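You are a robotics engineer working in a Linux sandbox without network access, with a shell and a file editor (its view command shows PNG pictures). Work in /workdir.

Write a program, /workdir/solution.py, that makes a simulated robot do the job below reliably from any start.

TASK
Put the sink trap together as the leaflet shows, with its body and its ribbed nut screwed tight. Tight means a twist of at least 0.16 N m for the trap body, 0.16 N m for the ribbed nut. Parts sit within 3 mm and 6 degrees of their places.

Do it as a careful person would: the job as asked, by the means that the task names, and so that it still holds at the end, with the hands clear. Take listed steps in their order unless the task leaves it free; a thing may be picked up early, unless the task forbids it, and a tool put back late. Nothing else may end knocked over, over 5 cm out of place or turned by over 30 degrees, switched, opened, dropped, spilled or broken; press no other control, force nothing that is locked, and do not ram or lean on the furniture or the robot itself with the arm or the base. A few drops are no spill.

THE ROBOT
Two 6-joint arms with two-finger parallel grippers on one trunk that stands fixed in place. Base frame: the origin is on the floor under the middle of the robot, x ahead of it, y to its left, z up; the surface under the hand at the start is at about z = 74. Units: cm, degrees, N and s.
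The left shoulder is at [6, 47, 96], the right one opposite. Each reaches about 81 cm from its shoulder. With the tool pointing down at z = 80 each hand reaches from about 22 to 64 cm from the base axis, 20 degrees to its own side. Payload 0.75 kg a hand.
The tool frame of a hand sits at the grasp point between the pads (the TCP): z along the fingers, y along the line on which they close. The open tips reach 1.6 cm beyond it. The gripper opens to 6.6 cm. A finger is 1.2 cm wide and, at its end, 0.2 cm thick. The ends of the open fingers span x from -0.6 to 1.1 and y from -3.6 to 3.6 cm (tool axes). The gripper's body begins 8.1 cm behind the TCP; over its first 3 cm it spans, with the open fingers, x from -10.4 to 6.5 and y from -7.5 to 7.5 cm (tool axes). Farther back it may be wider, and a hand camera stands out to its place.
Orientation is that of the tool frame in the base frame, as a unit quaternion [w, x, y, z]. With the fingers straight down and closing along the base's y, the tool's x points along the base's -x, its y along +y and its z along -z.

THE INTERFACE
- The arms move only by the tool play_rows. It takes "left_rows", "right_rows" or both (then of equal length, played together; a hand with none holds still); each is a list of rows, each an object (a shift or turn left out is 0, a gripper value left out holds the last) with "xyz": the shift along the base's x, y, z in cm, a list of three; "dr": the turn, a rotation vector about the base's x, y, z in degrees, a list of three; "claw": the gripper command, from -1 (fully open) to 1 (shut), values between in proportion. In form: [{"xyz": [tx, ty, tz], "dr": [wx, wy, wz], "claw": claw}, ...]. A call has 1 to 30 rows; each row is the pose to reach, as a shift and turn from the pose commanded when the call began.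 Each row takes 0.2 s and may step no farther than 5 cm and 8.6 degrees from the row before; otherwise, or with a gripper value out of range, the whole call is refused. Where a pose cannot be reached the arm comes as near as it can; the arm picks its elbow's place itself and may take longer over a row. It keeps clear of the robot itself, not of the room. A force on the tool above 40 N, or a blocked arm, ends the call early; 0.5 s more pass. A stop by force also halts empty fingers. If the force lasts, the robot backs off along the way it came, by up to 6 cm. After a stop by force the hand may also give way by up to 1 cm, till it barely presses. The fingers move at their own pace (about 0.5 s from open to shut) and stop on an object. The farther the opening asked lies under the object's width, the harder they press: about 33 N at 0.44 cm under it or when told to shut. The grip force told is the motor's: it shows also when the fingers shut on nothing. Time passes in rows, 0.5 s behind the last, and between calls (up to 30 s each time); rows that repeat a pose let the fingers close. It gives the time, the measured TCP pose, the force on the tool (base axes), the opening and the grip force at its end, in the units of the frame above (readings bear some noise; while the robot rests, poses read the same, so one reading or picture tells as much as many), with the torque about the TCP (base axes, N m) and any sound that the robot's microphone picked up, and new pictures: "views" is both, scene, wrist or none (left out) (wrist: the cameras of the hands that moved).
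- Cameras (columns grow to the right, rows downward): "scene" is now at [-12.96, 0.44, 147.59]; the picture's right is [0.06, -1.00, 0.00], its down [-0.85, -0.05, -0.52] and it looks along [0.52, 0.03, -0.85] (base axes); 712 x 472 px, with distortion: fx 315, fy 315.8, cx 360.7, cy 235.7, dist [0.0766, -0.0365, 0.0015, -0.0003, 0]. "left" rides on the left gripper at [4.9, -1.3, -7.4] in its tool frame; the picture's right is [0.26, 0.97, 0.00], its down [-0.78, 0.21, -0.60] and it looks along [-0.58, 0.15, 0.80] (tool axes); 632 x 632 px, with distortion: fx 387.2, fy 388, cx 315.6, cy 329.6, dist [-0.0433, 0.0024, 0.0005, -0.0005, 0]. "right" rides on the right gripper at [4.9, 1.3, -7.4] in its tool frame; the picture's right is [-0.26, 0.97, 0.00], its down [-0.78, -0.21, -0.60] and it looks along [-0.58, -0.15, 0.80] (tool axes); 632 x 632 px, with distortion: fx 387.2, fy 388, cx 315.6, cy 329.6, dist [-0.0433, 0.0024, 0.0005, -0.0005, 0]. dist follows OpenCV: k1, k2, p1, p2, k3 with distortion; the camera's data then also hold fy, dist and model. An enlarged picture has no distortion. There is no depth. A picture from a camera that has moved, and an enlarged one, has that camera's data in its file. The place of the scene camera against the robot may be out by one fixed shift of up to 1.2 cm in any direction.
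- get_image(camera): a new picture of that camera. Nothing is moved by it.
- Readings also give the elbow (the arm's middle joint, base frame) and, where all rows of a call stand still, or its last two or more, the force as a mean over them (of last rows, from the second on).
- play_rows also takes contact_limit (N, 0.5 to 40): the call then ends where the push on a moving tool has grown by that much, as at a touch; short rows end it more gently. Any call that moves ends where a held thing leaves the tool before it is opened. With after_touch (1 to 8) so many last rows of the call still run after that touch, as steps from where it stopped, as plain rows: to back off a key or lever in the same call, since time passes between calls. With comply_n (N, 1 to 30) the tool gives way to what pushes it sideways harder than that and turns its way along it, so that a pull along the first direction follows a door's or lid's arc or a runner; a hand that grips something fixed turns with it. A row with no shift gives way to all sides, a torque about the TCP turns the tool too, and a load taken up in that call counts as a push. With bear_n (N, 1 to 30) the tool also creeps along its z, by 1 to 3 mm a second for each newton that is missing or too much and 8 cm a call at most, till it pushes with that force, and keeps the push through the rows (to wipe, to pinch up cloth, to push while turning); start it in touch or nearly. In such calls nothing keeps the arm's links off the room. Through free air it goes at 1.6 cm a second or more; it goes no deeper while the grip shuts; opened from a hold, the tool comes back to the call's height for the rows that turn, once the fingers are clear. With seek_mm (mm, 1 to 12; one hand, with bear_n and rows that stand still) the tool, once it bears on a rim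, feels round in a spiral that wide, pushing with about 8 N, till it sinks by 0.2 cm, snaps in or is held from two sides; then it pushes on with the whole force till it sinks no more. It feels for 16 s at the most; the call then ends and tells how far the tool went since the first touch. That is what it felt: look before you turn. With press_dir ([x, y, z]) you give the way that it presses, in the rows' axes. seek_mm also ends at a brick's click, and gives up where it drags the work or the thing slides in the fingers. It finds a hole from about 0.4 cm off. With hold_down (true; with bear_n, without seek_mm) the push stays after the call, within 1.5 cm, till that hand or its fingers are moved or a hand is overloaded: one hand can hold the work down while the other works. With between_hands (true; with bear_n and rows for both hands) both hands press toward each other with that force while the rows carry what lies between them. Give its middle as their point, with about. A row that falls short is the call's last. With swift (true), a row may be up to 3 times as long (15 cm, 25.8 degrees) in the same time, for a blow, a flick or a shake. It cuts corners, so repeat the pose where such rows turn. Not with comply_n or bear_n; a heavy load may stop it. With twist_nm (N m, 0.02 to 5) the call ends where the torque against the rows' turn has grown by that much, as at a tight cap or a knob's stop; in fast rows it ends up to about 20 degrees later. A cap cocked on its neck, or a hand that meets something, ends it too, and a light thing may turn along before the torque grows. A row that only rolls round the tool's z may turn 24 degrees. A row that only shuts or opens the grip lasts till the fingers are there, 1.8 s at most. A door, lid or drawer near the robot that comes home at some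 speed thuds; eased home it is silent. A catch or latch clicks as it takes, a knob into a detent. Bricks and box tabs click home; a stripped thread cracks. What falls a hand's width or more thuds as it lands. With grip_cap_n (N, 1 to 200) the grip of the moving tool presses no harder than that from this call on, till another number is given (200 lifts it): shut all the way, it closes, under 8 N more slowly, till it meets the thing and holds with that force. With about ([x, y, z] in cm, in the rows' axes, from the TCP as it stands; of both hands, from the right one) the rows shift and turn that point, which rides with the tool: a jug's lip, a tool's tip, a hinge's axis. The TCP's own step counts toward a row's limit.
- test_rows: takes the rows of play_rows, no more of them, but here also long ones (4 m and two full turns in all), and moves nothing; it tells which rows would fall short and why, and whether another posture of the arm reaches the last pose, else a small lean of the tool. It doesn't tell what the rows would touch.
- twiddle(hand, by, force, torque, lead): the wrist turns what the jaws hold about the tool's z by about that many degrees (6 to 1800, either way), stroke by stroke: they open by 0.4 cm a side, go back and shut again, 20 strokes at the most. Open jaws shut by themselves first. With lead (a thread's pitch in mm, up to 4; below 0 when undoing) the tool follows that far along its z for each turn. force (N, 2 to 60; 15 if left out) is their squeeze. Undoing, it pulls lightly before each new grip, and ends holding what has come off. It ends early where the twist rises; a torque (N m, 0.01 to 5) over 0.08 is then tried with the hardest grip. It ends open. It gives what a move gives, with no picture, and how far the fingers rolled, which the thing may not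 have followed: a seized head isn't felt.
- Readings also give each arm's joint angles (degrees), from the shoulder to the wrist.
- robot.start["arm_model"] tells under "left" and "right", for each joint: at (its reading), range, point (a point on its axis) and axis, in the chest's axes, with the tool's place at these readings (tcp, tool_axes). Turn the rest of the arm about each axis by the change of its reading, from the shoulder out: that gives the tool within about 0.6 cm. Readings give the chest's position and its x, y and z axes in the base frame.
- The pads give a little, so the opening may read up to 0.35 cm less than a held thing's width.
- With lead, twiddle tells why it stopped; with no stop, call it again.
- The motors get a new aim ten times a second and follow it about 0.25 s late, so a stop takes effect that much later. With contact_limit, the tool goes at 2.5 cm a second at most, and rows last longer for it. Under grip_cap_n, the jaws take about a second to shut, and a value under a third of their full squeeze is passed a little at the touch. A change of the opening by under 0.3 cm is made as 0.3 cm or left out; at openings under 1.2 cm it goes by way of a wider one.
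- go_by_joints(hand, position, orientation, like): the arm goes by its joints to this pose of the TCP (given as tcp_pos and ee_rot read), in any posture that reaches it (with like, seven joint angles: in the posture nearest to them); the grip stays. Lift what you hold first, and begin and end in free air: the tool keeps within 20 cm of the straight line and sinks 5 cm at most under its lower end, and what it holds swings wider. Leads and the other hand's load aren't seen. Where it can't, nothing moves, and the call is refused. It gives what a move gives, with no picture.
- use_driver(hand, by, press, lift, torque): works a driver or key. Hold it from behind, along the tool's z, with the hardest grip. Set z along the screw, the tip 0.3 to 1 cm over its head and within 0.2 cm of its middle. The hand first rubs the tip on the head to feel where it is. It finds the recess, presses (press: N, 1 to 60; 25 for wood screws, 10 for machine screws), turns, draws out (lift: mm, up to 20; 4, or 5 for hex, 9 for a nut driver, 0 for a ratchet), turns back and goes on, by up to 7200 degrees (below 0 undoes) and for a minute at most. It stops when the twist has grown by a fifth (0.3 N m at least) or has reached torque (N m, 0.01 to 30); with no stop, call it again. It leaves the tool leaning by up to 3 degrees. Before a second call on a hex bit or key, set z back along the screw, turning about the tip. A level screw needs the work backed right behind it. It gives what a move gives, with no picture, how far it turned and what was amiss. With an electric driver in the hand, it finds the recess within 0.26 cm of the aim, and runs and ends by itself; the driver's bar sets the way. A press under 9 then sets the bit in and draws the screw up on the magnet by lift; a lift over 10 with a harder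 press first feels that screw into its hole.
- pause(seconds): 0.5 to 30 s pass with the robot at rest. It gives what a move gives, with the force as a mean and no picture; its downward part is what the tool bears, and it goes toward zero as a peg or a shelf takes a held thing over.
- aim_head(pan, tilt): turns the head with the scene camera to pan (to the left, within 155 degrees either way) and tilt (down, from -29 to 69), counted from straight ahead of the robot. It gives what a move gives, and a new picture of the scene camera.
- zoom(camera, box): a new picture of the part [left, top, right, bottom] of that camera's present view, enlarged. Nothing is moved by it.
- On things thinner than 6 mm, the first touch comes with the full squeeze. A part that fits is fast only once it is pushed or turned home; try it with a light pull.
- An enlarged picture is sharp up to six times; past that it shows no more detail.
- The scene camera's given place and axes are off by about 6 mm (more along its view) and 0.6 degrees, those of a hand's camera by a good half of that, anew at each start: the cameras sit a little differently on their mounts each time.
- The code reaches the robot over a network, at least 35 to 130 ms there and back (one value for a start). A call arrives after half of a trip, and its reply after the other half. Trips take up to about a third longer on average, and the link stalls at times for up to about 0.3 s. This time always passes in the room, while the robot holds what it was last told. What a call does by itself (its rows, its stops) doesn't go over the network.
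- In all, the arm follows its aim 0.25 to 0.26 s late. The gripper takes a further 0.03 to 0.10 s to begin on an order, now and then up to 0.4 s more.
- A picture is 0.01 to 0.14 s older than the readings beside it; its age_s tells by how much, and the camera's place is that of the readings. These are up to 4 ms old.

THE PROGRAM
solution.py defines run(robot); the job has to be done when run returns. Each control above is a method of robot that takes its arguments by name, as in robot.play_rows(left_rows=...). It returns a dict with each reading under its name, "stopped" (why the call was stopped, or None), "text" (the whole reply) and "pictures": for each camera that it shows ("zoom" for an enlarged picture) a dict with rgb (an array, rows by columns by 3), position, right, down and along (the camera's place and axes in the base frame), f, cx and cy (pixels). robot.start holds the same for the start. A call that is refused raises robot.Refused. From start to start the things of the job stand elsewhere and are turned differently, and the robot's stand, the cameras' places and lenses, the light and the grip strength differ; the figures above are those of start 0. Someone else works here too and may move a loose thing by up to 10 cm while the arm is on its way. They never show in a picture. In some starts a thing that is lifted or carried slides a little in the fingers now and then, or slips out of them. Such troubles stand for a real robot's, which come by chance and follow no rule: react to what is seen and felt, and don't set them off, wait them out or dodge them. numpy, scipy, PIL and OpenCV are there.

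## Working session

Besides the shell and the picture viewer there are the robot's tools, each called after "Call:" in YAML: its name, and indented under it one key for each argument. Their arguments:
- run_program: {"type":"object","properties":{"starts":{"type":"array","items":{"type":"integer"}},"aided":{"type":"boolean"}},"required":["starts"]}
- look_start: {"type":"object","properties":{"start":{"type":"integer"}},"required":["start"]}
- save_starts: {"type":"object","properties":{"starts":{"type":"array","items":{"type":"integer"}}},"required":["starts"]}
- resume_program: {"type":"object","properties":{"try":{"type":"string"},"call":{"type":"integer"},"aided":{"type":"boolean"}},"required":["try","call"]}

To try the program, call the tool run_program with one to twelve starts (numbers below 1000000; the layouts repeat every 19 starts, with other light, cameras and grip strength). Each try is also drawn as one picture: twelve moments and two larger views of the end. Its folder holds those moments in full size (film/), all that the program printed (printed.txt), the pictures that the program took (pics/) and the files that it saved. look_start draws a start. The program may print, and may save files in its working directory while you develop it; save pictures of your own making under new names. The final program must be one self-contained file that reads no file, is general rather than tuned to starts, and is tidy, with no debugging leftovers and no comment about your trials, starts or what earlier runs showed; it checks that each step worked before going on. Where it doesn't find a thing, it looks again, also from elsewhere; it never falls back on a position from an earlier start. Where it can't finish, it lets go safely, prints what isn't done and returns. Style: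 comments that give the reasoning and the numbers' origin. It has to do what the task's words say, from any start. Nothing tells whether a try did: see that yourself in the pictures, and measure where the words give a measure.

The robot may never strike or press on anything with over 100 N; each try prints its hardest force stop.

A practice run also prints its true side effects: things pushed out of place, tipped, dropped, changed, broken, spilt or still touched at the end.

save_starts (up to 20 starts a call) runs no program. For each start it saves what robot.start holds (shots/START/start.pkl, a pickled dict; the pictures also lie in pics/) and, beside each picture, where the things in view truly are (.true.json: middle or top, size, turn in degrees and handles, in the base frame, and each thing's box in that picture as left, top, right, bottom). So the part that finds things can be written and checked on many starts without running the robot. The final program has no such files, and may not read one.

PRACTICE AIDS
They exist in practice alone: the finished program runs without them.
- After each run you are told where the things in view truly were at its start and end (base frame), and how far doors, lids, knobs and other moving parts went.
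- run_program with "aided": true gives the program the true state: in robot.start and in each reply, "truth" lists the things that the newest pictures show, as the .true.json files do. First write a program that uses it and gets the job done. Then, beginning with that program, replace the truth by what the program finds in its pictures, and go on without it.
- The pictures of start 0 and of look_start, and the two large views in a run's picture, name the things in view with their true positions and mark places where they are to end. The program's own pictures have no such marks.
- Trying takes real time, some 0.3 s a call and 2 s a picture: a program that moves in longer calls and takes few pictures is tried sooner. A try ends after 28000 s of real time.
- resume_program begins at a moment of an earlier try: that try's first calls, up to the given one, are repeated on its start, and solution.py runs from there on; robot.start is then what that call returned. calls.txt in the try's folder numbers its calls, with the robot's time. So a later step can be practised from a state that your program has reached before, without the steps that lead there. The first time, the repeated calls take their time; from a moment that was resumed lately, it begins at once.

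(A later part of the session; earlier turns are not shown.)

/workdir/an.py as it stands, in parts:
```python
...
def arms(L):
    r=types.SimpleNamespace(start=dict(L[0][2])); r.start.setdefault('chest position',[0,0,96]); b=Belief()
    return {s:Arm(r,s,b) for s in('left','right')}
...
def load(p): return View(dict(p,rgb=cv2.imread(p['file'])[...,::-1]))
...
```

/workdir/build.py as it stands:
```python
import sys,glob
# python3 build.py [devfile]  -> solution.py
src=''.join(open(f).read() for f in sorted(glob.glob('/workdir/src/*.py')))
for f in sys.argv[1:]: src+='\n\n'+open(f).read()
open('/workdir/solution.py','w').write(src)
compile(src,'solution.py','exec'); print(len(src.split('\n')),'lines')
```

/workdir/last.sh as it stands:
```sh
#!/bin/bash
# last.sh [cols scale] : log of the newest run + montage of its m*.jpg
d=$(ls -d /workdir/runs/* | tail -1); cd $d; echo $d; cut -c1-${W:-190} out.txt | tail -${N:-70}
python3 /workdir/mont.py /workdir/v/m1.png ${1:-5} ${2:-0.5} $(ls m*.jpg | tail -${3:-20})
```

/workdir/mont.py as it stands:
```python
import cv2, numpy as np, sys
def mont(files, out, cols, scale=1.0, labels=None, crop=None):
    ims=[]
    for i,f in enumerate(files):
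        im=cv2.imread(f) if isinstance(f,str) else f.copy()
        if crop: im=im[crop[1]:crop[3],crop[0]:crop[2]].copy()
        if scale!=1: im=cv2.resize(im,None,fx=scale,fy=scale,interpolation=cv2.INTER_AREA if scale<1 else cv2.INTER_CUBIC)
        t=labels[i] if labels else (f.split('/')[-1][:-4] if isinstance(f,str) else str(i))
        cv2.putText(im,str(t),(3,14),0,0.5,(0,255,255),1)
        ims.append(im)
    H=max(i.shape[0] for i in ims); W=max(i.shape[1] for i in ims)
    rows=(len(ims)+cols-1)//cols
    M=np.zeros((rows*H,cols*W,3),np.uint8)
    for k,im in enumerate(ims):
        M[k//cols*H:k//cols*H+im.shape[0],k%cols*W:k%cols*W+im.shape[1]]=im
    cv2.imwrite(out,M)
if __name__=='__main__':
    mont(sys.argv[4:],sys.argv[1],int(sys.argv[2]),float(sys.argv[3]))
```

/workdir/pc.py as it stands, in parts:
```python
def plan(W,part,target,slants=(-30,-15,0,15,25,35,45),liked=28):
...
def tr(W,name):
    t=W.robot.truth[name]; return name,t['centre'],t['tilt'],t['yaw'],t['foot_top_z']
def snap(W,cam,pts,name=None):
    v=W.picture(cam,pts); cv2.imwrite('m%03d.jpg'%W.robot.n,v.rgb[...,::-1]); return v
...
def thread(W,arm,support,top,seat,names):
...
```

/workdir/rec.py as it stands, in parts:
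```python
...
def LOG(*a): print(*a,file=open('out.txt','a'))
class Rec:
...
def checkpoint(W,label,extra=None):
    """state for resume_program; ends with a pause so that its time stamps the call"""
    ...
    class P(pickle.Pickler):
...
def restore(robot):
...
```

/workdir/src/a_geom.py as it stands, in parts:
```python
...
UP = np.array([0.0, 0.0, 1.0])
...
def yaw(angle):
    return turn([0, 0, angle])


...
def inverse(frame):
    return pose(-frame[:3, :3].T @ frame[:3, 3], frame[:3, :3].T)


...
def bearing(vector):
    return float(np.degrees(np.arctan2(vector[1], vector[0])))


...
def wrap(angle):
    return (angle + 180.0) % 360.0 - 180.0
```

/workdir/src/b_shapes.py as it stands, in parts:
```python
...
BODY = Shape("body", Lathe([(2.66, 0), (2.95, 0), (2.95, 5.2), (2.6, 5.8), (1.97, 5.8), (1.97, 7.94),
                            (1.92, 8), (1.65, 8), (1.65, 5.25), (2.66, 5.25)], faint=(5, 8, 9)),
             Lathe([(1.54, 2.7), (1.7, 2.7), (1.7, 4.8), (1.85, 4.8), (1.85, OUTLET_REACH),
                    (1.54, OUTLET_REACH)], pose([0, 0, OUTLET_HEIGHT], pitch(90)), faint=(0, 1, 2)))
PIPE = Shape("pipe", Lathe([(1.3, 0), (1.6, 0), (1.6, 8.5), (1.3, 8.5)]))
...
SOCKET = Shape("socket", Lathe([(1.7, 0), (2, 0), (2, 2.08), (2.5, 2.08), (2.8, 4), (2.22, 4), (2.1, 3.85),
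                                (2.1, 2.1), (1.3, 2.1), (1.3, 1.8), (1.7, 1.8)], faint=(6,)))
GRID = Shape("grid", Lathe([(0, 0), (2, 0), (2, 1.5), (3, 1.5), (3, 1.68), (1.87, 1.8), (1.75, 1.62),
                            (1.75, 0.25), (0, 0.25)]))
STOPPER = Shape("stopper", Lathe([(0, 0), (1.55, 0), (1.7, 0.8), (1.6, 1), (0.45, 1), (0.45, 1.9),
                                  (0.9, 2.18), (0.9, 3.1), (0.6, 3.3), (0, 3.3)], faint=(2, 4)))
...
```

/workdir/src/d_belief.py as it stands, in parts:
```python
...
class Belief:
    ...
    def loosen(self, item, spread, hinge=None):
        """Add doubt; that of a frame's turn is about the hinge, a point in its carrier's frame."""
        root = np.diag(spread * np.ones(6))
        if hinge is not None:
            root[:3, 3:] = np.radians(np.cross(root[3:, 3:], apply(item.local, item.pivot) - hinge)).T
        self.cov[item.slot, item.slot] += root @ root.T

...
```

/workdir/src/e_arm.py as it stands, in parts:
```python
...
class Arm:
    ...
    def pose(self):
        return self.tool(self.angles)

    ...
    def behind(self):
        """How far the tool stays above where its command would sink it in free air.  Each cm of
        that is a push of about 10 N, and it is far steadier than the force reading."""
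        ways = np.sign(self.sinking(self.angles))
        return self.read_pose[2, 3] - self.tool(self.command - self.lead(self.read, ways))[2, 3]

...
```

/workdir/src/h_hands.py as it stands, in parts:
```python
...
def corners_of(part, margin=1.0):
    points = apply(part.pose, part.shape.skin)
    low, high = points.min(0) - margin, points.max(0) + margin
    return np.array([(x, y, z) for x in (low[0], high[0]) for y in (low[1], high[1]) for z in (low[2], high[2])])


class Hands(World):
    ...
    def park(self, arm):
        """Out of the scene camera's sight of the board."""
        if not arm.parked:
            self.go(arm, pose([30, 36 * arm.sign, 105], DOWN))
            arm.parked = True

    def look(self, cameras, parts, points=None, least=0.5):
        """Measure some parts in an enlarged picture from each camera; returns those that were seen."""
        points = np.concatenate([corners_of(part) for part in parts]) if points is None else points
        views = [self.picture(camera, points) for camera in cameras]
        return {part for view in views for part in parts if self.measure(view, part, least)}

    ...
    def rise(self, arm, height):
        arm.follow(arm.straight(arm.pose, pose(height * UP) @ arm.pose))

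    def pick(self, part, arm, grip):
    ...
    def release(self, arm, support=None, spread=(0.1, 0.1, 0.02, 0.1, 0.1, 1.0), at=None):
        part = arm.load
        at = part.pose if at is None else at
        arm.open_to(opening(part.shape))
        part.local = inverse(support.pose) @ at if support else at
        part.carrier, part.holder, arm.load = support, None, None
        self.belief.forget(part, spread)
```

View /workdir/v/m1.png

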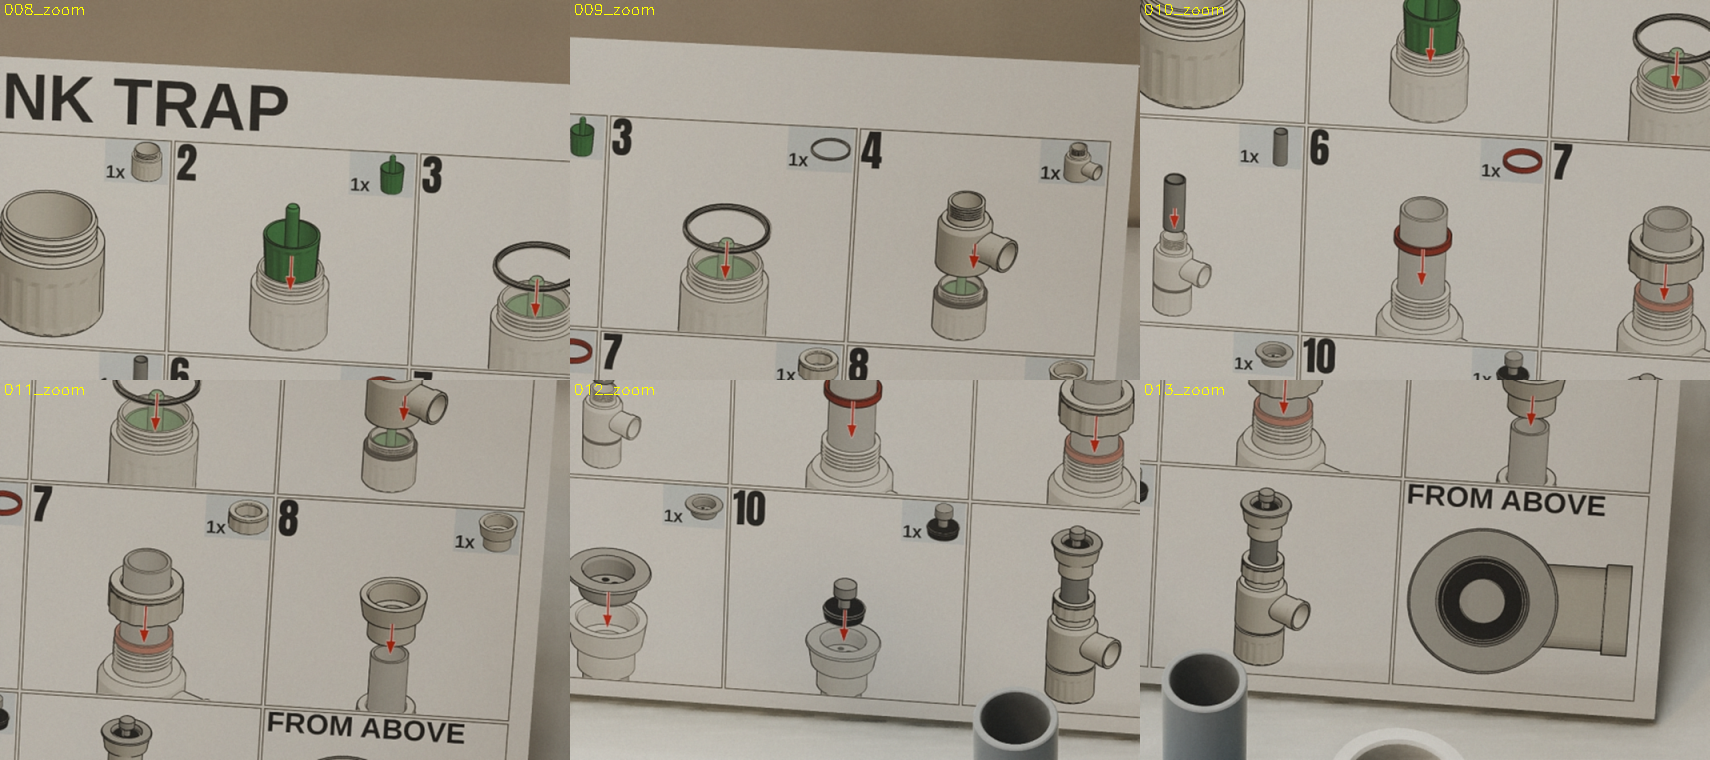

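```bash
cd /workdir && cat > p11.py <<'EOF'
def probe(robot):
    W,label,_=restore(robot); P=W.parts; pipe=P[PIPE]; body=P[BODY]; socket=P[SOCKET]; grid=P[GRID]
    if label=='nut':
        W.park(W.arms[0]); W.park(W.arms[1])
        keep={p:p.pose for p in P.values() if p.carrier is body}
        body.local=body.local@pose(axes=yaw(wrap(142-bearing(body.pose[:3,0])))); W.belief.loosen(body,[0,0,0,0,0,3])
        for p,T in keep.items(): p.local=inverse(body.pose)@T
        part=socket
        arm,grip,part.want=plan(W,part,pipe.pose@pose(8.6*UP))
        W.pick(part,arm,grip); LOG('width',arm.width); W.rise(arm,1.5); W.look([arm.camera],[part])
        checkpoint(W,'socket held'); label='socket held'
    if label=='socket held':
        part=socket; arm=part.holder
        thread(W,arm,pipe,8.5,6.3,('socket','pipe','bowl'))
        W.release(arm,pipe,[.03,.03,.3,1,1,1]); W.look([arm.other.camera],[part,pipe]); LOG(tr(W,'socket'),part.local[:3,3])
        W.rise(arm,4); W.look([arm.camera,arm.other.camera],[part,pipe]); LOG(tr(W,'socket'),part.local[:3,3]); part.fitted=True
        checkpoint(W,'socket'); label='socket'
    if label=='socket':
        W.park(W.arms[0]); W.park(W.arms[1]); part=grid
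        arm,grip,part.want=plan(W,part,socket.pose@pose(4.1*UP),slants=(0,10,20),liked=5)
        W.pick(part,arm,grip); LOG('width',arm.width); W.rise(arm,1.5); W.look([arm.camera],[part]); snap(W,arm.camera,corners_of(part))
        checkpoint(W,'grid held')
EOF
python3 build.py rec.py pc.py p11.py
```

```text
1413 lines
```

Call:
resume_program:
  try: "035_start19"
  call: 478
  aided: true

```text
start 19: the program ran to its end; ended at 943 s after 58 calls; force stops 0; side effects: bt strainer is still touched; picture: runs/036_start19/film.png
truly, at the start (base frame, cm): dirt basket middle [37.0, 23.5, 78.2], turned -110.0 degrees; trap seal middle [29.5, 11.5, 75.8], turned -90.0 degrees; inlet pipe middle [50.6, 2.9, 79.0], turned 33.0 degrees; pipe washer middle [29.5, -18.5, 75.9], turned -90.0 degrees; waste socket middle [49.8, -4.6, 76.8], turned 69.0 degrees; waste grid middle [39.1, -20.7, 75.7], turned 122.0 degrees; waste stopper middle [40.8, -41.9, 76.4], turned 60.0 degrees; trap body middle [37.2, 7.7, 77.4], turned -85.0 degrees; ribbed nut middle [48.6, -31.0, 75.9], turned 177.0 degrees; trap bowl middle [42.0, -3.5, 77.6], turned -90.0 degrees; prep board middle [38.0, -3.5, 74.8], turned -90.0 degrees; leaflet middle [67.9, 5.2, 87.3], turned -92.0 degrees
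truly, at the end (base frame, cm): trap seal middle [33.5, -1.1, 79.2], turned -7.0 degrees; inlet pipe middle [33.5, -1.2, 89.4], turned -98.0 degrees; pipe washer middle [33.5, -1.2, 87.7], turned -61.0 degrees; waste socket middle [33.5, -1.2, 93.9], turned 78.0 degrees; waste grid middle [39.1, -20.8, 77.3], turned 122.0 degrees; waste stopper middle [40.8, -41.9, 76.4], turned 60.0 degrees; trap body middle [32.4, -0.3, 83.4], turned 142.0 degrees; ribbed nut middle [33.5, -1.2, 87.3], turned -146.0 degrees; prep board middle [38.0, -3.5, 74.8], turned -90.0 degrees; trap bowl middle [33.5, -1.2, 77.6], turned 171.0 degrees; leaflet middle [67.9, 5.2, 87.3], turned -92.0 degrees
```

```bash
cd /workdir && bash last.sh 5 0.5 20
```

```text
/workdir/runs/036_start19
plan socket 0.15274490805932348 right (25, 45, 60, 1)
   m 486 right socket + 0.77/3 [-0. -0.  0.] rot 0.0 lean 0.0 [49.78 -4.63 74.79]
   m 488 right socket + 0.80/3 [-0. -0.  0.] rot 0.0 lean 0.1 [49.78 -4.63 74.79]
   glide 491 True -1,-2,-174(-15|3) 9,-6,-91(-5|4) 6,-6,-54(-43|3) END 23,-7,12 slack 0.06
width 5.45
   m 494 right socket + 0.74/0 [-0.03 -0.01  0.01] rot 0.3 lean 0.2 [49.68 -4.69 76.13]
== checkpoint socket held t 884.7 n 495
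   m 499 right socket + 0.74/0 [-0.  0.  0.] rot 0.0 lean 0.5 [33.39 -1.47 95.52]
   m 499 right pipe + 0.86/6 [0.   0.05 0.01] rot 0.4 lean 0.4 [33.36 -1.26 85.23]
   m 499 left socket + 0.76/2 [-0.  0. -0.] rot 0.2 lean 0.3 [33.37 -1.58 95.43]
   m 499 left pipe + 0.80/5 [ 0. -0. -0.] rot 0.3 lean 0.6 [33.36 -1.26 85.23]
   glide 503 True 3,1,-89(-8|4) -9,1,-49(-15|3) 1,-1,-12(-6|4) END 0,-1,2 slack 0.06
   m 505 right socket + 0.74/0 [ 0.  0. -0.] rot 0.0 lean 0.6 [33.4  -1.32 93.97]
   m 505 right pipe - 0.88/0 [0. 0. 0.] rot 0.0 lean 0.6 [33.36 -1.26 85.23]
   m 505 left socket + 0.74/5 [-0.02 -0.01 -0.01] rot 0.0 lean 0.6 [33.38 -1.34 93.96]
   m 505 left pipe + 0.85/2 [-0. -0.  0.] rot 0.1 lean 0.6 [33.36 -1.25 85.23]
before [-0.01  0.01  0.21] lean 0.07344317355527247
   glide 508 True 2,-1,-81(-10|4) 10,-2,-41(-3|4) 4,-3,-16(-12|4) END -5,-1,11 slack 0.07
   m 509 left socket + 0.84/1 [-0.01 -0.    0.  ] rot 0.0 lean 0.6 [33.41 -1.27 93.02]
   m 509 left pipe + 0.87/0 [-0. -0.  0.] rot 0.1 lean 0.6 [33.36 -1.25 85.23]
after True [ 0.06  0.02 -0.71] ('socket', [33.5, -1.2, 94.9], 1, 78.0, [92.9, 97.0]) ('pipe', [33.5, -1.2, 89.4], 0, -98.0, [85.2, 93.7]) ('bowl', [33.5, -1.2, 77.6], 0, 171.0, [74.8, 80.4])
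   glide 513 False -4,0,-149(-7|4) 2,-1,-86(-5|4) 4,-5,-48(19|7) -14,-0,-45(31|10) END -22,1,-44 slack 0.07
   m 514 left socket + 0.85/23 [-0.02 -0.03  0.  ] rot 0.0 lean 1.2 [33.48 -1.15 91.97]
   m 514 left pipe + 0.77/36 [ 0.02  0.03 -0.  ] rot 0.6 lean 0.4 [33.36 -1.24 85.23]
deep False [0.05 0.12 6.74] ('socket', [33.6, -1.1, 93.9], 1, 78.0, [91.9, 96.0]) ('pipe', [33.6, -1.1, 89.4], 1, -98.0, [85.2, 93.7]) ('bowl', [33.5, -1.2, 77.6], 0, 171.0, [74.8, 80.4])
   m 516 left socket + 0.84/20 [-0.11 -0.12 -0.01] rot 0.5 lean 0.7 [33.37 -1.29 91.96]
   m 516 left pipe + 0.81/0 [-0. -0.  0.] rot 0.0 lean 0.5 [33.36 -1.23 85.23]
('socket', [33.5, -1.2, 93.9], 0, 78.0, [91.9, 95.9]) [-0.    0.    6.73]
   m 519 right socket + 0.77/1 [ 0.01 -0.    0.01] rot 0.3 lean 0.4 [33.38 -1.3  91.96]
   m 519 right pipe - 0.96/0 [0. 0. 0.] rot 0.0 lean 0.5 [33.36 -1.23 85.23]
   m 519 left socket + 0.90/2 [-0.01 -0.01  0.  ] rot 0.0 lean 0.4 [33.37 -1.3  91.96]
   m 519 left pipe + 0.82/0 [ 0. -0.  0.] rot 0.0 lean 0.5 [33.36 -1.23 85.23]
('socket', [33.5, -1.2, 93.9], 0, 78.0, [91.9, 95.9]) [ 0.   -0.01  6.73]
== checkpoint socket t 916.5 n 520
plan grid 0.30705865180544206 right (0, 330, 150, 1)
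   m 525 right grid + 0.79/14 [ 0.   -0.   -0.01] rot 0.0 lean 0.0 [ 39.12 -20.83  74.8 ]
   m 527 right grid + 0.76/5 [ 0. -0. -0.] rot 0.0 lean 0.1 [ 39.12 -20.83  74.8 ]
   glide 531 True -10,-6,-147(-7|4) 9,-3,-82(-2|4) 15,-4,-49(-14|3) 26,-2,-11(-23|4) END 23,-1,18 slack 0.07
width 5.83
   m 534 right grid + 0.72/1 [-0.05  0.03  0.04] rot 1.2 lean 1.3 [ 39.08 -20.89  76.37]
== checkpoint grid held t 943.2 n 536
```

View /workdir/v/m1.png

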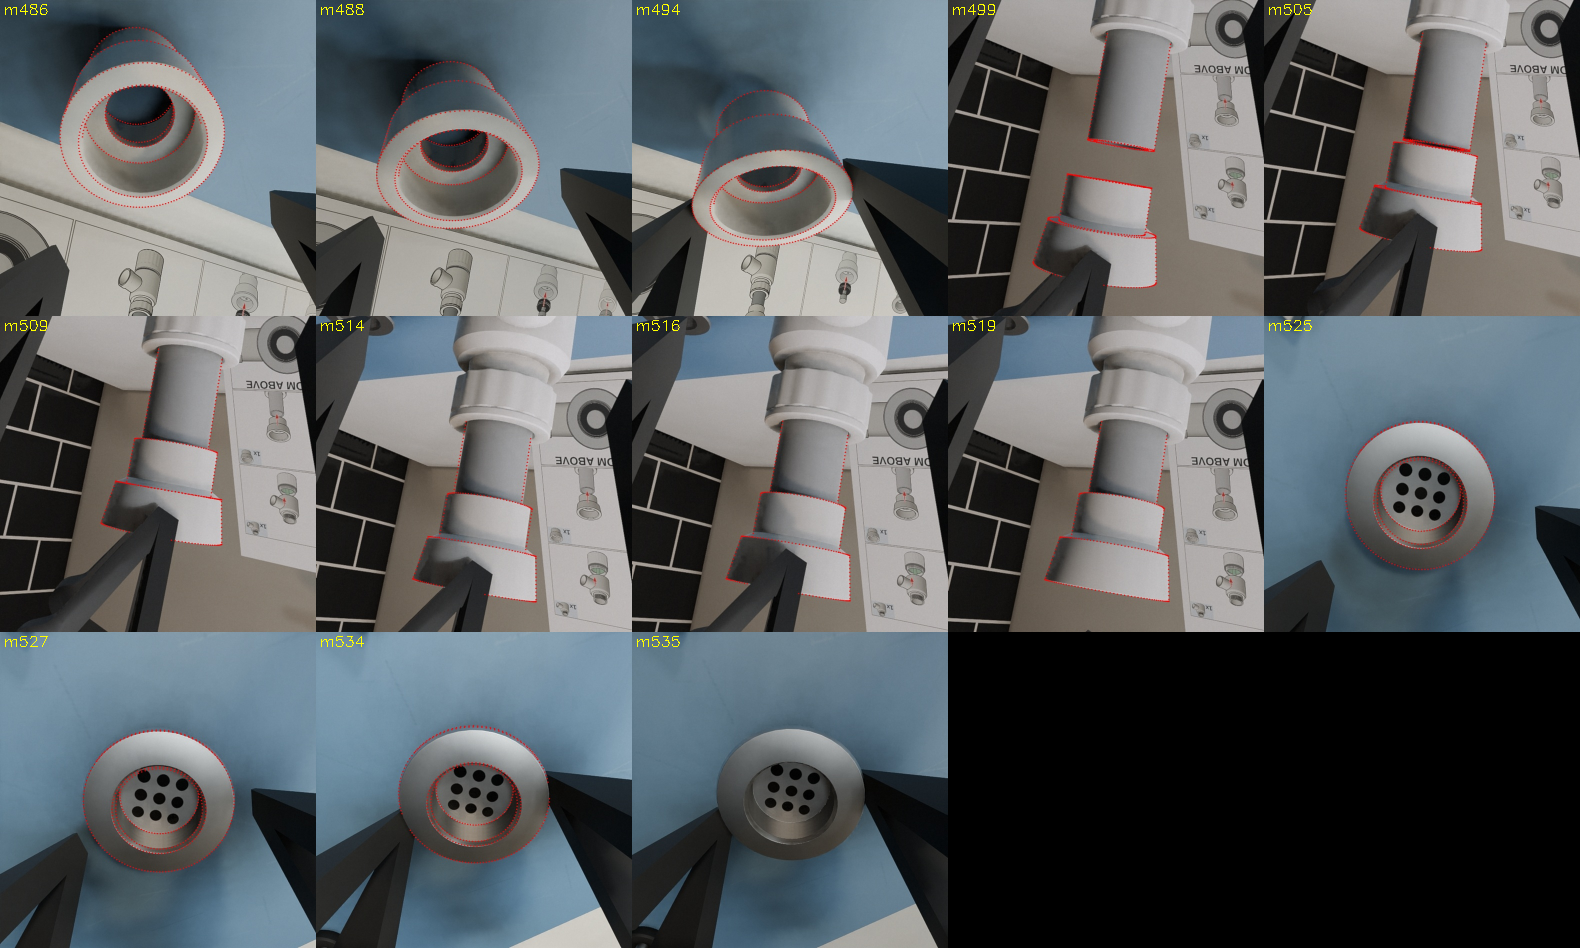

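```bash
cd /workdir && cat > p11.py <<'EOF'
def probe(robot):
    W,label,_=restore(robot); P=W.parts; pipe=P[PIPE]; body=P[BODY]; socket=P[SOCKET]; grid=P[GRID]
    if label=='grid held':
        part=grid; arm=part.holder
        thread(W,arm,socket,4,2.4,('grid','socket','bowl'))
        W.release(arm,socket,[.03,.03,.3,1,1,1]); W.look([arm.other.camera],[part,socket]); LOG(tr(W,'grid'),part.local[:3,3])
        W.rise(arm,4); W.look([arm.camera,arm.other.camera],[part,socket]); LOG(tr(W,'grid'),part.local[:3,3]); part.fitted=True
        checkpoint(W,'grid'); label='grid'
    if label=='grid':
        W.park(W.arms[0]); W.park(W.arms[1]); part=P[STOPPER]
        arm,grip,part.want=plan(W,part,grid.pose@pose(1.9*UP))
        W.pick(part,arm,grip); LOG('width',arm.width); W.rise(arm,1.5); W.look([arm.camera],[part]); snap(W,arm.camera,corners_of(part))
        checkpoint(W,'stopper held')
        thread(W,arm,grid,1.8,0,('stopper','grid','bowl'))
        W.release(arm,grid,[.03,.03,.3,1,1,1]); W.look([arm.other.camera],[part,grid]); LOG(tr(W,'stopper'),part.local[:3,3])
        W.rise(arm,4); W.look([arm.camera,arm.other.camera],[part,grid]); LOG(tr(W,'stopper'),part.local[:3,3]); part.fitted=True
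        W.park(W.arms[0]); W.park(W.arms[1])
        checkpoint(W,'stopper')
EOF
python3 build.py rec.py pc.py p11.py
```

```text
1409 lines
```

Call:
resume_program:
  try: "036_start19"
  call: 536
  aided: true

```text
start 19: the program ran to its end; ended at 1088 s after 91 calls; force stops 0; side effects: none; picture: runs/037_start19/film.png
truly, at the start (base frame, cm): dirt basket middle [37.0, 23.5, 78.2], turned -110.0 degrees; trap seal middle [29.5, 11.5, 75.8], turned -90.0 degrees; inlet pipe middle [50.6, 2.9, 79.0], turned 33.0 degrees; pipe washer middle [29.5, -18.5, 75.9], turned -90.0 degrees; waste socket middle [49.8, -4.6, 76.8], turned 69.0 degrees; waste grid middle [39.1, -20.7, 75.7], turned 122.0 degrees; waste stopper middle [40.8, -41.9, 76.4], turned 60.0 degrees; trap body middle [37.2, 7.7, 77.4], turned -85.0 degrees; ribbed nut middle [48.6, -31.0, 75.9], turned 177.0 degrees; trap bowl middle [42.0, -3.5, 77.6], turned -90.0 degrees; prep board middle [38.0, -3.5, 74.8], turned -90.0 degrees; leaflet middle [67.9, 5.2, 87.3], turned -92.0 degrees
truly, at the end (base frame, cm): trap seal middle [33.6, -1.1, 79.2], turned -6.0 degrees; inlet pipe middle [33.5, -1.2, 89.4], turned -98.0 degrees; waste socket middle [33.5, -1.2, 93.9], turned 79.0 degrees; waste grid middle [33.5, -1.2, 95.2], turned -48.0 degrees; waste stopper middle [33.5, -1.2, 96.2], turned -110.0 degrees; trap body middle [32.4, -0.3, 83.4], turned 142.0 degrees; ribbed nut middle [33.5, -1.2, 87.3], turned -145.0 degrees; trap bowl middle [33.5, -1.2, 77.6], turned 171.0 degrees
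```

```bash
cd /workdir && bash last.sh 5 0.5 20
```

```text
/workdir/runs/037_start19
   m 544 right socket - 0.83/0 [0. 0. 0.] rot 0.0 lean 0.4 [33.35 -1.32 91.98]
   m 544 left grid + 0.56/8 [-0.01  0.06 -0.04] rot 0.1 lean 0.7 [33.33 -1.31 98.04]
   m 544 left socket + 0.77/12 [-0.04 -0.   -0.  ] rot 0.2 lean 0.3 [33.29 -1.32 91.98]
   glide 551 True -3,0,-100(-1|2) 4,0,-62(13|4) -1,0,-50(27|4) -4,-0,-48(4|3) 5,-1,-13(13|4) 1,-1,-10(10|2) END 8,-1,5 slack 0.07
   m 553 right grid + 0.77/0 [0. 0. 0.] rot 0.0 lean 0.3 [33.23 -1.41 96.18]
   m 553 right socket - 0.70/0 [0. 0. 0.] rot 0.0 lean 0.3 [33.29 -1.32 91.98]
   m 553 left grid + 0.59/12 [-0.01  0.06 -0.02] rot 0.1 lean 0.3 [33.23 -1.34 96.16]
   m 553 left socket + 0.82/0 [ 0. -0. -0.] rot 0.1 lean 0.3 [33.28 -1.33 91.98]
before [-0.02  0.05  0.18] lean 0.1769773776754272
   glide 554 False 2,-4,-78(34|4) END -5,-4,-78 slack 0.08
   m 555 left grid + 0.61/9 [-0.01  0.04 -0.01] rot 0.1 lean 0.6 [33.26 -1.24 96.15]
   m 555 left socket + 0.83/1 [-0. -0. -0.] rot 0.0 lean 0.3 [33.27 -1.34 91.98]
after False [0.1  0.07 0.17] ('grid', [33.5, -1.2, 97.0], 1, -49.0, [96.0, 98.0]) ('socket', [33.5, -1.2, 93.9], 0, 78.0, [91.9, 95.9]) ('bowl', [33.5, -1.2, 77.6], 0, 171.0, [74.8, 80.4])
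   glide 562 True 4,-4,-131(21|5) -1,-1,-92(12|4) -1,-0,-61(16|4) 0,-3,-48(24|4) -1,0,-42(23|4) -5,1,-29(9|4) END -1,2,-4 slack 0.09
   m 564 right grid + 0.75/0 [0. 0. 0.] rot 0.0 lean 0.3 [33.29 -1.36 96.27]
   m 564 right socket - 0.62/0 [0. 0. 0.] rot 0.0 lean 0.3 [33.27 -1.34 91.98]
   m 564 left grid + 0.62/10 [-0.01  0.03 -0.01] rot 0.2 lean 0.4 [33.28 -1.33 96.26]
   m 564 left socket + 0.81/0 [ 0. -0. -0.] rot 0.1 lean 0.3 [33.26 -1.34 91.98]
before [0.04 0.   0.28] lean 0.19352485715064993
   glide 568 True -4,0,-88(-0|4) 2,-1,-50(5|3) 8,-2,-30(22|3) 1,-1,-25(14|3) END 2,-3,-5 slack 0.09
   m 569 left grid + 0.62/14 [0.01 0.   0.02] rot 0.1 lean 0.4 [33.24 -1.36 95.46]
   m 569 left socket + 0.77/2 [ 0.   -0.01 -0.  ] rot 0.2 lean 0.5 [33.26 -1.35 91.98]
after True [ 0.01  0.04 -0.52] ('grid', [33.5, -1.3, 96.3], 1, -49.0, [95.3, 97.3]) ('socket', [33.5, -1.3, 93.9], 0, 78.0, [91.9, 95.9]) ('bowl', [33.5, -1.2, 77.6], 0, 171.0, [74.8, 80.4])
   glide 573 False 1,-3,-108(9|3) 1,-1,-70(14|3) 5,-2,-54(25|3) -5,0,-50(38|3) END -4,-0,-51 slack 0.09
   m 574 left grid + 0.58/10 [ 0.   -0.01  0.01] rot 0.1 lean 0.4 [33.28 -1.35 94.9 ]
   m 574 left socket + 0.80/2 [-0. -0. -0.] rot 0.1 lean 0.5 [33.26 -1.35 91.98]
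deep False [0.03 0.03 2.92] ('grid', [33.5, -1.3, 95.7], 1, -49.0, [94.7, 96.7]) ('socket', [33.5, -1.3, 93.9], 0, 78.0, [91.9, 95.9]) ('bowl', [33.5, -1.2, 77.6], 0, 171.0, [74.8, 80.4])
   m 576 left grid + 0.59/3 [-0.    0.   -0.45] rot 0.5 lean 0.9 [33.29 -1.33 94.46]
   m 576 left socket + 0.86/0 [-0.  0.  0.] rot 0.0 lean 0.5 [33.26 -1.35 91.98]
('grid', [33.5, -1.2, 95.2], 0, -48.0, [94.3, 96.1]) [0.03 0.03 2.48]
   m 579 right grid + 0.74/3 [ 0.02  0.03 -0.  ] rot 0.2 lean 0.9 [33.31 -1.3  94.46]
   m 579 right socket - 0.00/0 [0. 0. 0.] rot 0.0 lean 0.5 [33.26 -1.33 91.98]
   m 579 left grid - 0.65/51 [0. 0. 0.] rot 0.0 lean 0.9 [33.31 -1.3  94.46]
   m 579 left socket + 0.85/1 [ 0. -0.  0.] rot 0.0 lean 0.5 [33.26 -1.33 91.98]
('grid', [33.5, -1.2, 95.2], 0, -48.0, [94.3, 96.1]) [0.05 0.04 2.47]
== checkpoint grid t 1003.6 n 580
plan stopper 0.20057917511967718 right (25, 225, 225, 1)
   m 588 right stopper + 0.91/6 [ 0.01 -0.02 -0.01] rot 0.0 lean 0.0 [ 40.78 -42.1   74.79]
   m 590 right stopper + 0.90/3 [-0. -0.  0.] rot 0.0 lean 0.0 [ 40.77 -42.11  74.79]
   glide 595 True -4,3,-200(3|4) -7,1,-124(8|4) -3,-0,-81(-0|4) -8,2,-46(4|4) 1,0,-25(-2|4) END 14,1,3 slack 0.09
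width 1.66
   m 598 right stopper + 0.88/0 [-0.02 -0.03 -0.06] rot 0.8 lean 0.9 [ 40.86 -42.01  76.21]
== checkpoint stopper held t 1043.0 n 600
   m 605 right stopper + 0.82/0 [-0. -0.  0.] rot 0.1 lean 0.8 [33.13 -1.37 98.1 ]
   m 605 right grid + 0.66/4 [0.   0.01 0.01] rot 0.3 lean 0.6 [33.28 -1.32 94.47]
   m 605 left stopper + 0.81/4 [-0.01 -0.   -0.01] rot 0.2 lean 0.7 [33.15 -1.41 98.05]
   m 605 left grid + 0.64/13 [-0.01 -0.02  0.01] rot 0.3 lean 0.8 [33.26 -1.34 94.47]
   glide 608 True 7,-13,-73(-15|2) -0,14,-38(-14|4) END 7,9,-3 slack 0.07
   m 610 right stopper + 0.79/1 [-0. -0.  0.] rot 0.0 lean 0.9 [33.3  -1.48 96.55]
   m 610 right grid + 0.63/4 [0. 0. 0.] rot 0.1 lean 0.7 [33.26 -1.34 94.47]
   m 610 left stopper + 0.82/1 [ 0.    0.   -0.01] rot 0.0 lean 0.9 [33.32 -1.48 96.55]
   m 610 left grid + 0.67/4 [ 0. -0. -0.] rot 0.1 lean 0.8 [33.26 -1.34 94.47]
before [-0.07 -0.1   0.27] lean 0.18878544487299087
   glide 613 True 8,11,-87(-11|4) -1,-6,-45(-3|4) -5,-7,-21(-10|4) END 0,-7,9 slack 0.09
   m 614 left stopper + 0.72/5 [-0.   -0.01  0.01] rot 0.0 lean 1.0 [33.2  -1.33 95.59]
   m 614 left grid + 0.71/2 [ 0.01 -0.   -0.  ] rot 0.5 lean 1.3 [33.26 -1.34 94.47]
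after True [-0.01  0.09 -0.68] ('stopper', [33.4, -1.2, 97.1], 1, -110.0, [95.5, 98.8]) ('grid', [33.5, -1.2, 95.2], 0, -48.0, [94.3, 96.1]) ('bowl', [33.5, -1.2, 77.6], 0, 171.0, [74.8, 80.
   glide 618 False 2,-6,-112(-5|4) 3,-6,-65(-6|4) 5,-5,-35(16|6) -8,-1,-28(32|11) END -23,-2,-30 slack 0.09
   m 619 left stopper + 0.61/0 [-0.  0. -0.] rot 0.0 lean 1.5 [33.36 -1.13 94.77]
   m 619 left grid + 0.62/2 [0. 0. 0.] rot 0.2 lean 1.2 [33.26 -1.34 94.47]
deep False [-0.12 -0.2   0.29] ('stopper', [33.6, -1.1, 96.3], 1, -110.0, [94.6, 98.0]) ('grid', [33.6, -1.0, 95.2], 0, -48.0, [94.3, 96.2]) ('bowl', [33.5, -1.2, 77.6], 1, 171.0, [74.8, 80.
   m 621 left stopper - 0.48/0 [0. 0. 0.] rot 0.0 lean 1.5 [33.36 -1.13 94.76]
   m 621 left grid + 0.64/0 [ 0. -0.  0.] rot 0.0 lean 1.2 [33.26 -1.34 94.47]
('stopper', [33.5, -1.2, 96.2], 0, -110.0, [94.6, 97.9]) [-0.12 -0.2   0.29]
   m 624 right stopper + 0.69/7 [-0.03 -0.02 -0.15] rot 0.9 lean 0.9 [33.35 -1.17 94.61]
   m 624 right grid + 0.76/11 [ 0.    0.01 -0.  ] rot 0.6 lean 1.0 [33.26 -1.34 94.47]
   m 624 left stopper + 0.76/15 [-0.06 -0.06  0.15] rot 1.4 lean 1.2 [33.29 -1.23 94.69]
   m 624 left grid + 0.66/0 [ 0. -0.  0.] rot 0.0 lean 1.1 [33.26 -1.34 94.47]
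('stopper', [33.5, -1.2, 96.2], 0, -110.0, [94.6, 97.9]) [-0.05 -0.1   0.22]
== checkpoint stopper t 1088.1 n 627
```

View /workdir/v/m1.png

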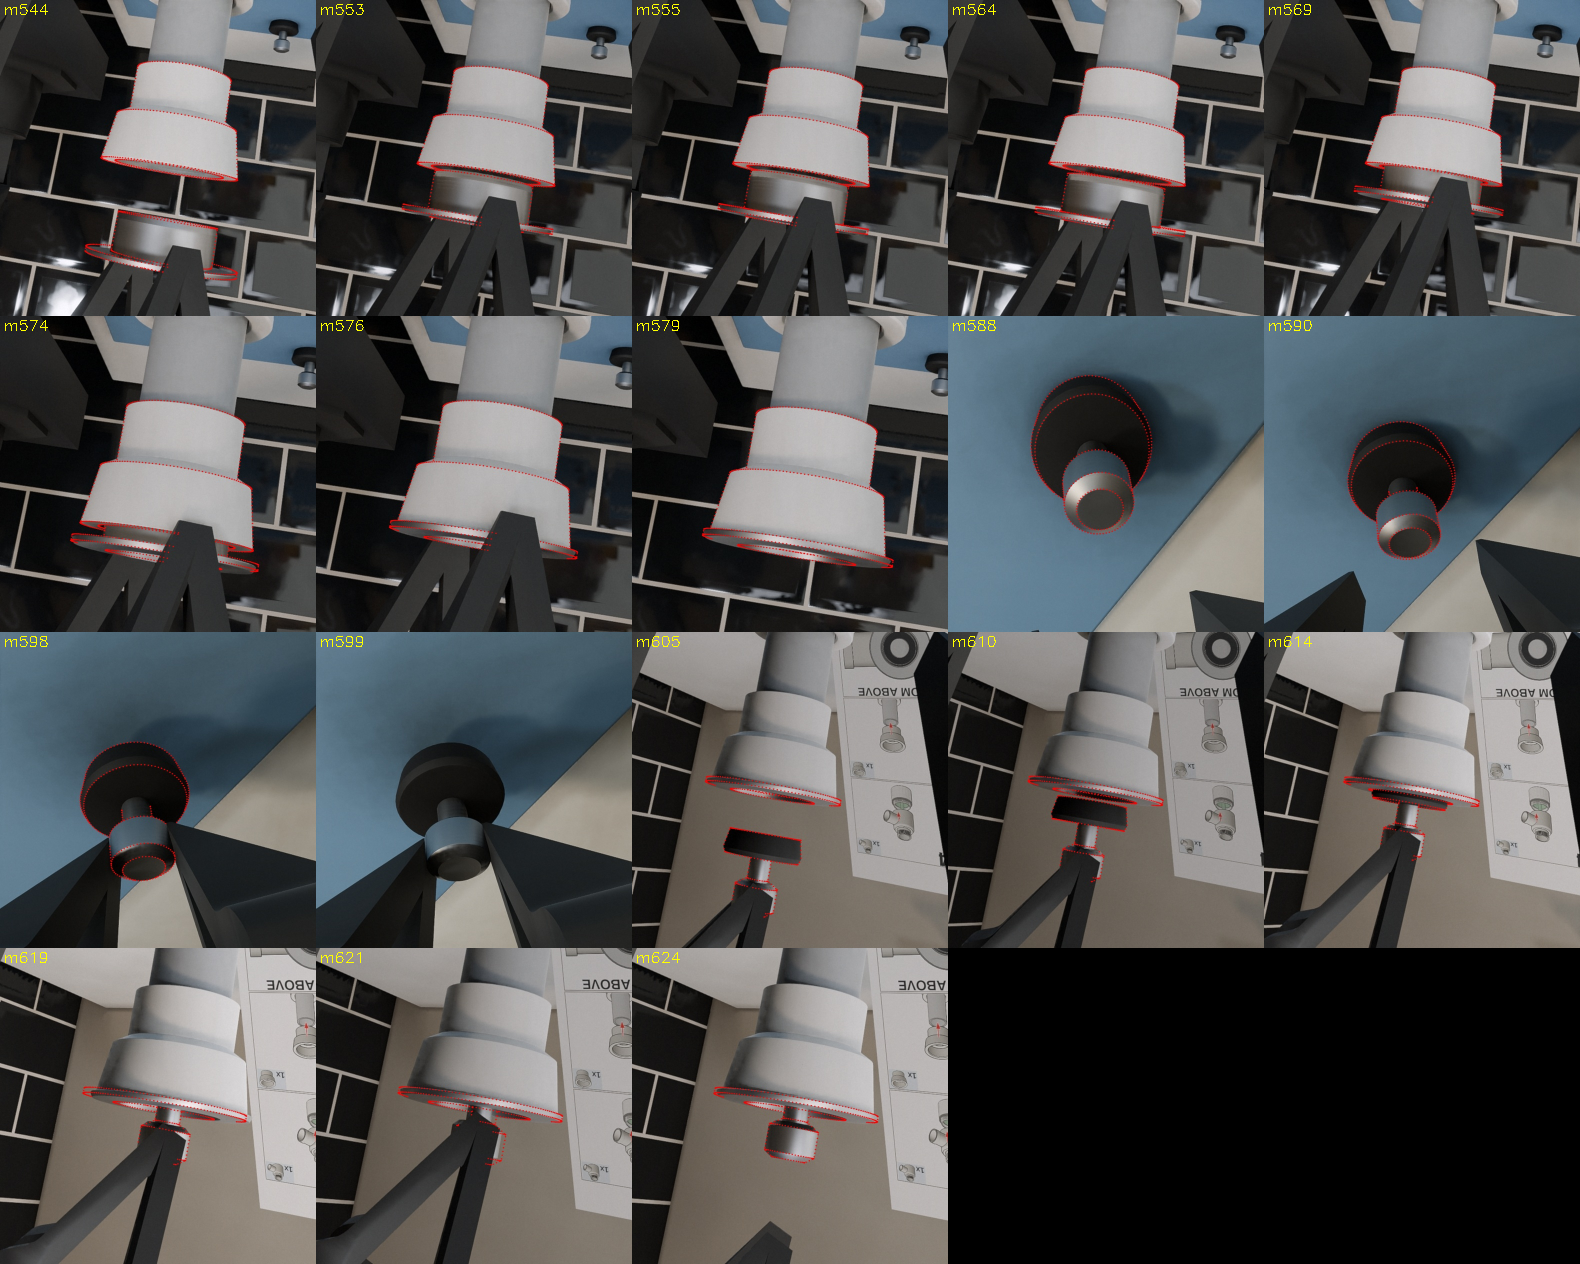

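View /workdir/runs/037_start19/film.png

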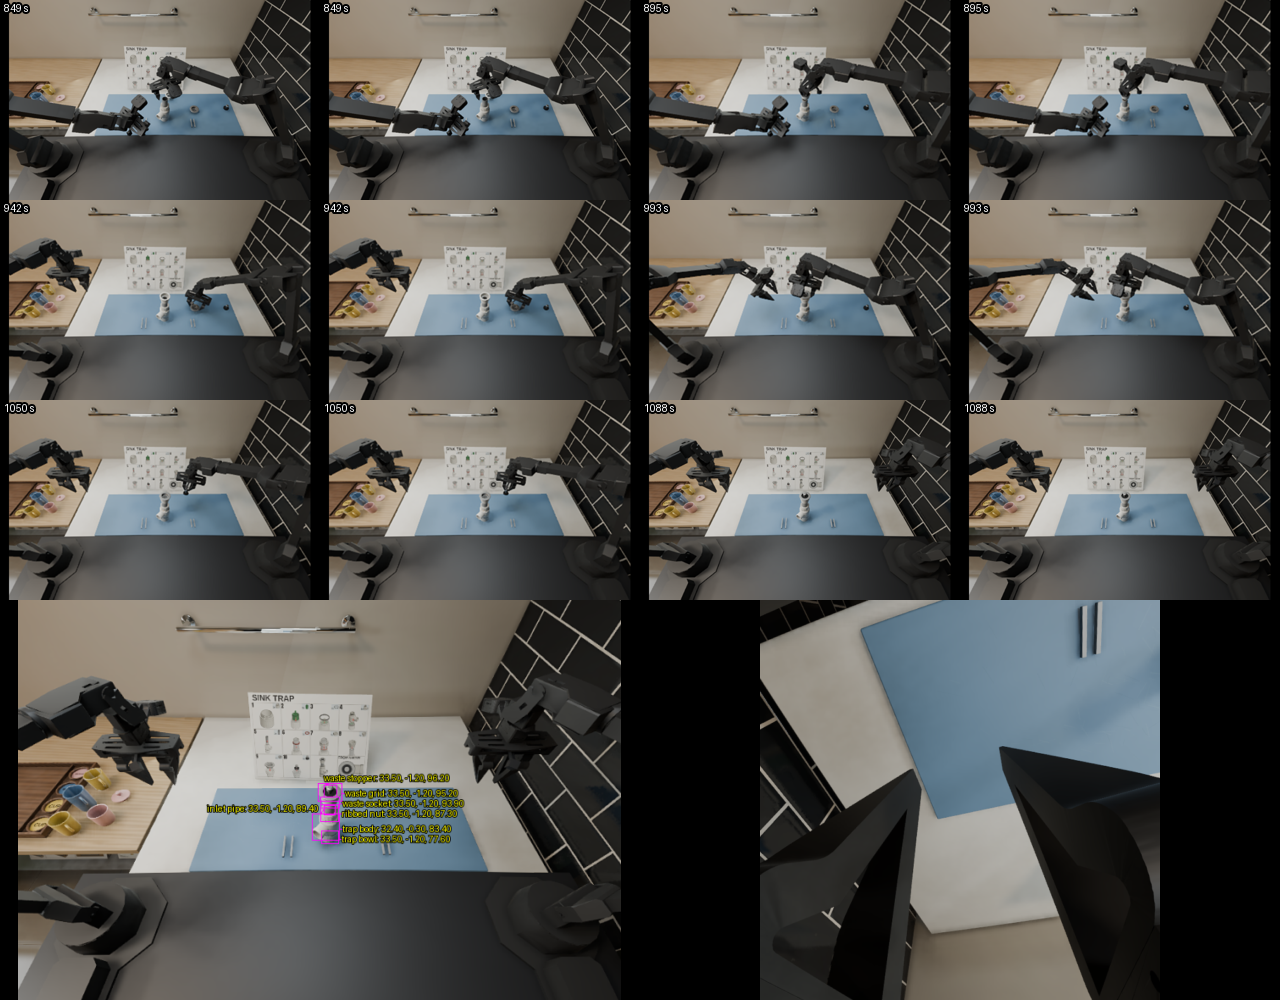

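```bash
cd /workdir
ls runs/037_start19 runs/037_start19/film; python3 - <<'EOF'
import pickle
L=pickle.load(open('/workdir/runs/037_start19/log.pkl','rb'))
for n,k,c in L[::-1]:
    if c.get('truth'):
        for t in c['truth']: print(t)
        break
EOF
```

```text
runs/037_start19:
calls.txt
film
film.png
log.pkl
m544.jpg
m553.jpg
m555.jpg
m564.jpg
m569.jpg
m574.jpg
m576.jpg
m579.jpg
m588.jpg
m590.jpg
m598.jpg
m599.jpg
m605.jpg
m610.jpg
m614.jpg
m619.jpg
m621.jpg
m624.jpg
out.txt
pics
printed.txt
solution.py
state_1003.60_34.67_15.18.pkl
state_1043.00_29.87_36.21.pkl
state_1088.10_29.97_36.22.pkl

runs/037_start19/film:
00_849s.png
01_849s.png
02_895s.png
03_895s.png
04_942s.png
05_942s.png
06_993s.png
07_993s.png
08_1050s.png
09_1050s.png
10_1088s.png
11_1088s.png
{'name': 'trap seal', 'centre': [33.6, -1.1, 79.2], 'size': [5.8, 5.8, 0.4], 'yaw': -6.0, 'tilt': 0, 'foot_top_z': [79.0, 79.4]}
{'name': 'inlet pipe', 'centre': [33.5, -1.2, 89.4], 'size': [3.2, 3.2, 8.5], 'yaw': -98.0, 'tilt': 0, 'foot_top_z': [85.2, 93.7]}
{'name': 'pipe washer', 'centre': [33.5, -1.2, 87.7], 'size': [3.9, 3.9, 0.6], 'yaw': -60.0, 'tilt': 0, 'foot_top_z': [87.4, 88.0]}
{'name': 'waste socket', 'centre': [33.5, -1.2, 93.9], 'size': [5.6, 5.6, 4.0], 'yaw': 79.0, 'tilt': 0, 'foot_top_z': [91.9, 95.9]}
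{'name': 'waste grid', 'centre': [33.5, -1.2, 95.2], 'size': [6.0, 6.0, 1.8], 'yaw': -48.0, 'tilt': 0, 'foot_top_z': [94.3, 96.1]}
{'name': 'waste stopper', 'centre': [33.5, -1.2, 96.2], 'size': [3.4, 3.4, 3.3], 'yaw': -110.0, 'tilt': 0, 'foot_top_z': [94.6, 97.9]}
{'name': 'trap body', 'centre': [32.4, -0.3, 83.4], 'size': [8.8, 5.9, 8.0], 'yaw': 142.0, 'tilt': 0, 'foot_top_z': [79.4, 87.4]}
{'name': 'ribbed nut', 'centre': [33.5, -1.2, 87.3], 'size': [5.0, 5.0, 2.2], 'yaw': -145.0, 'tilt': 0, 'foot_top_z': [86.2, 88.4]}
{'name': 'trap bowl', 'centre': [33.5, -1.2, 77.6], 'size': [5.8, 5.8, 5.6], 'yaw': 171.0, 'tilt': 0, 'foot_top_z': [74.8, 80.4]}
```

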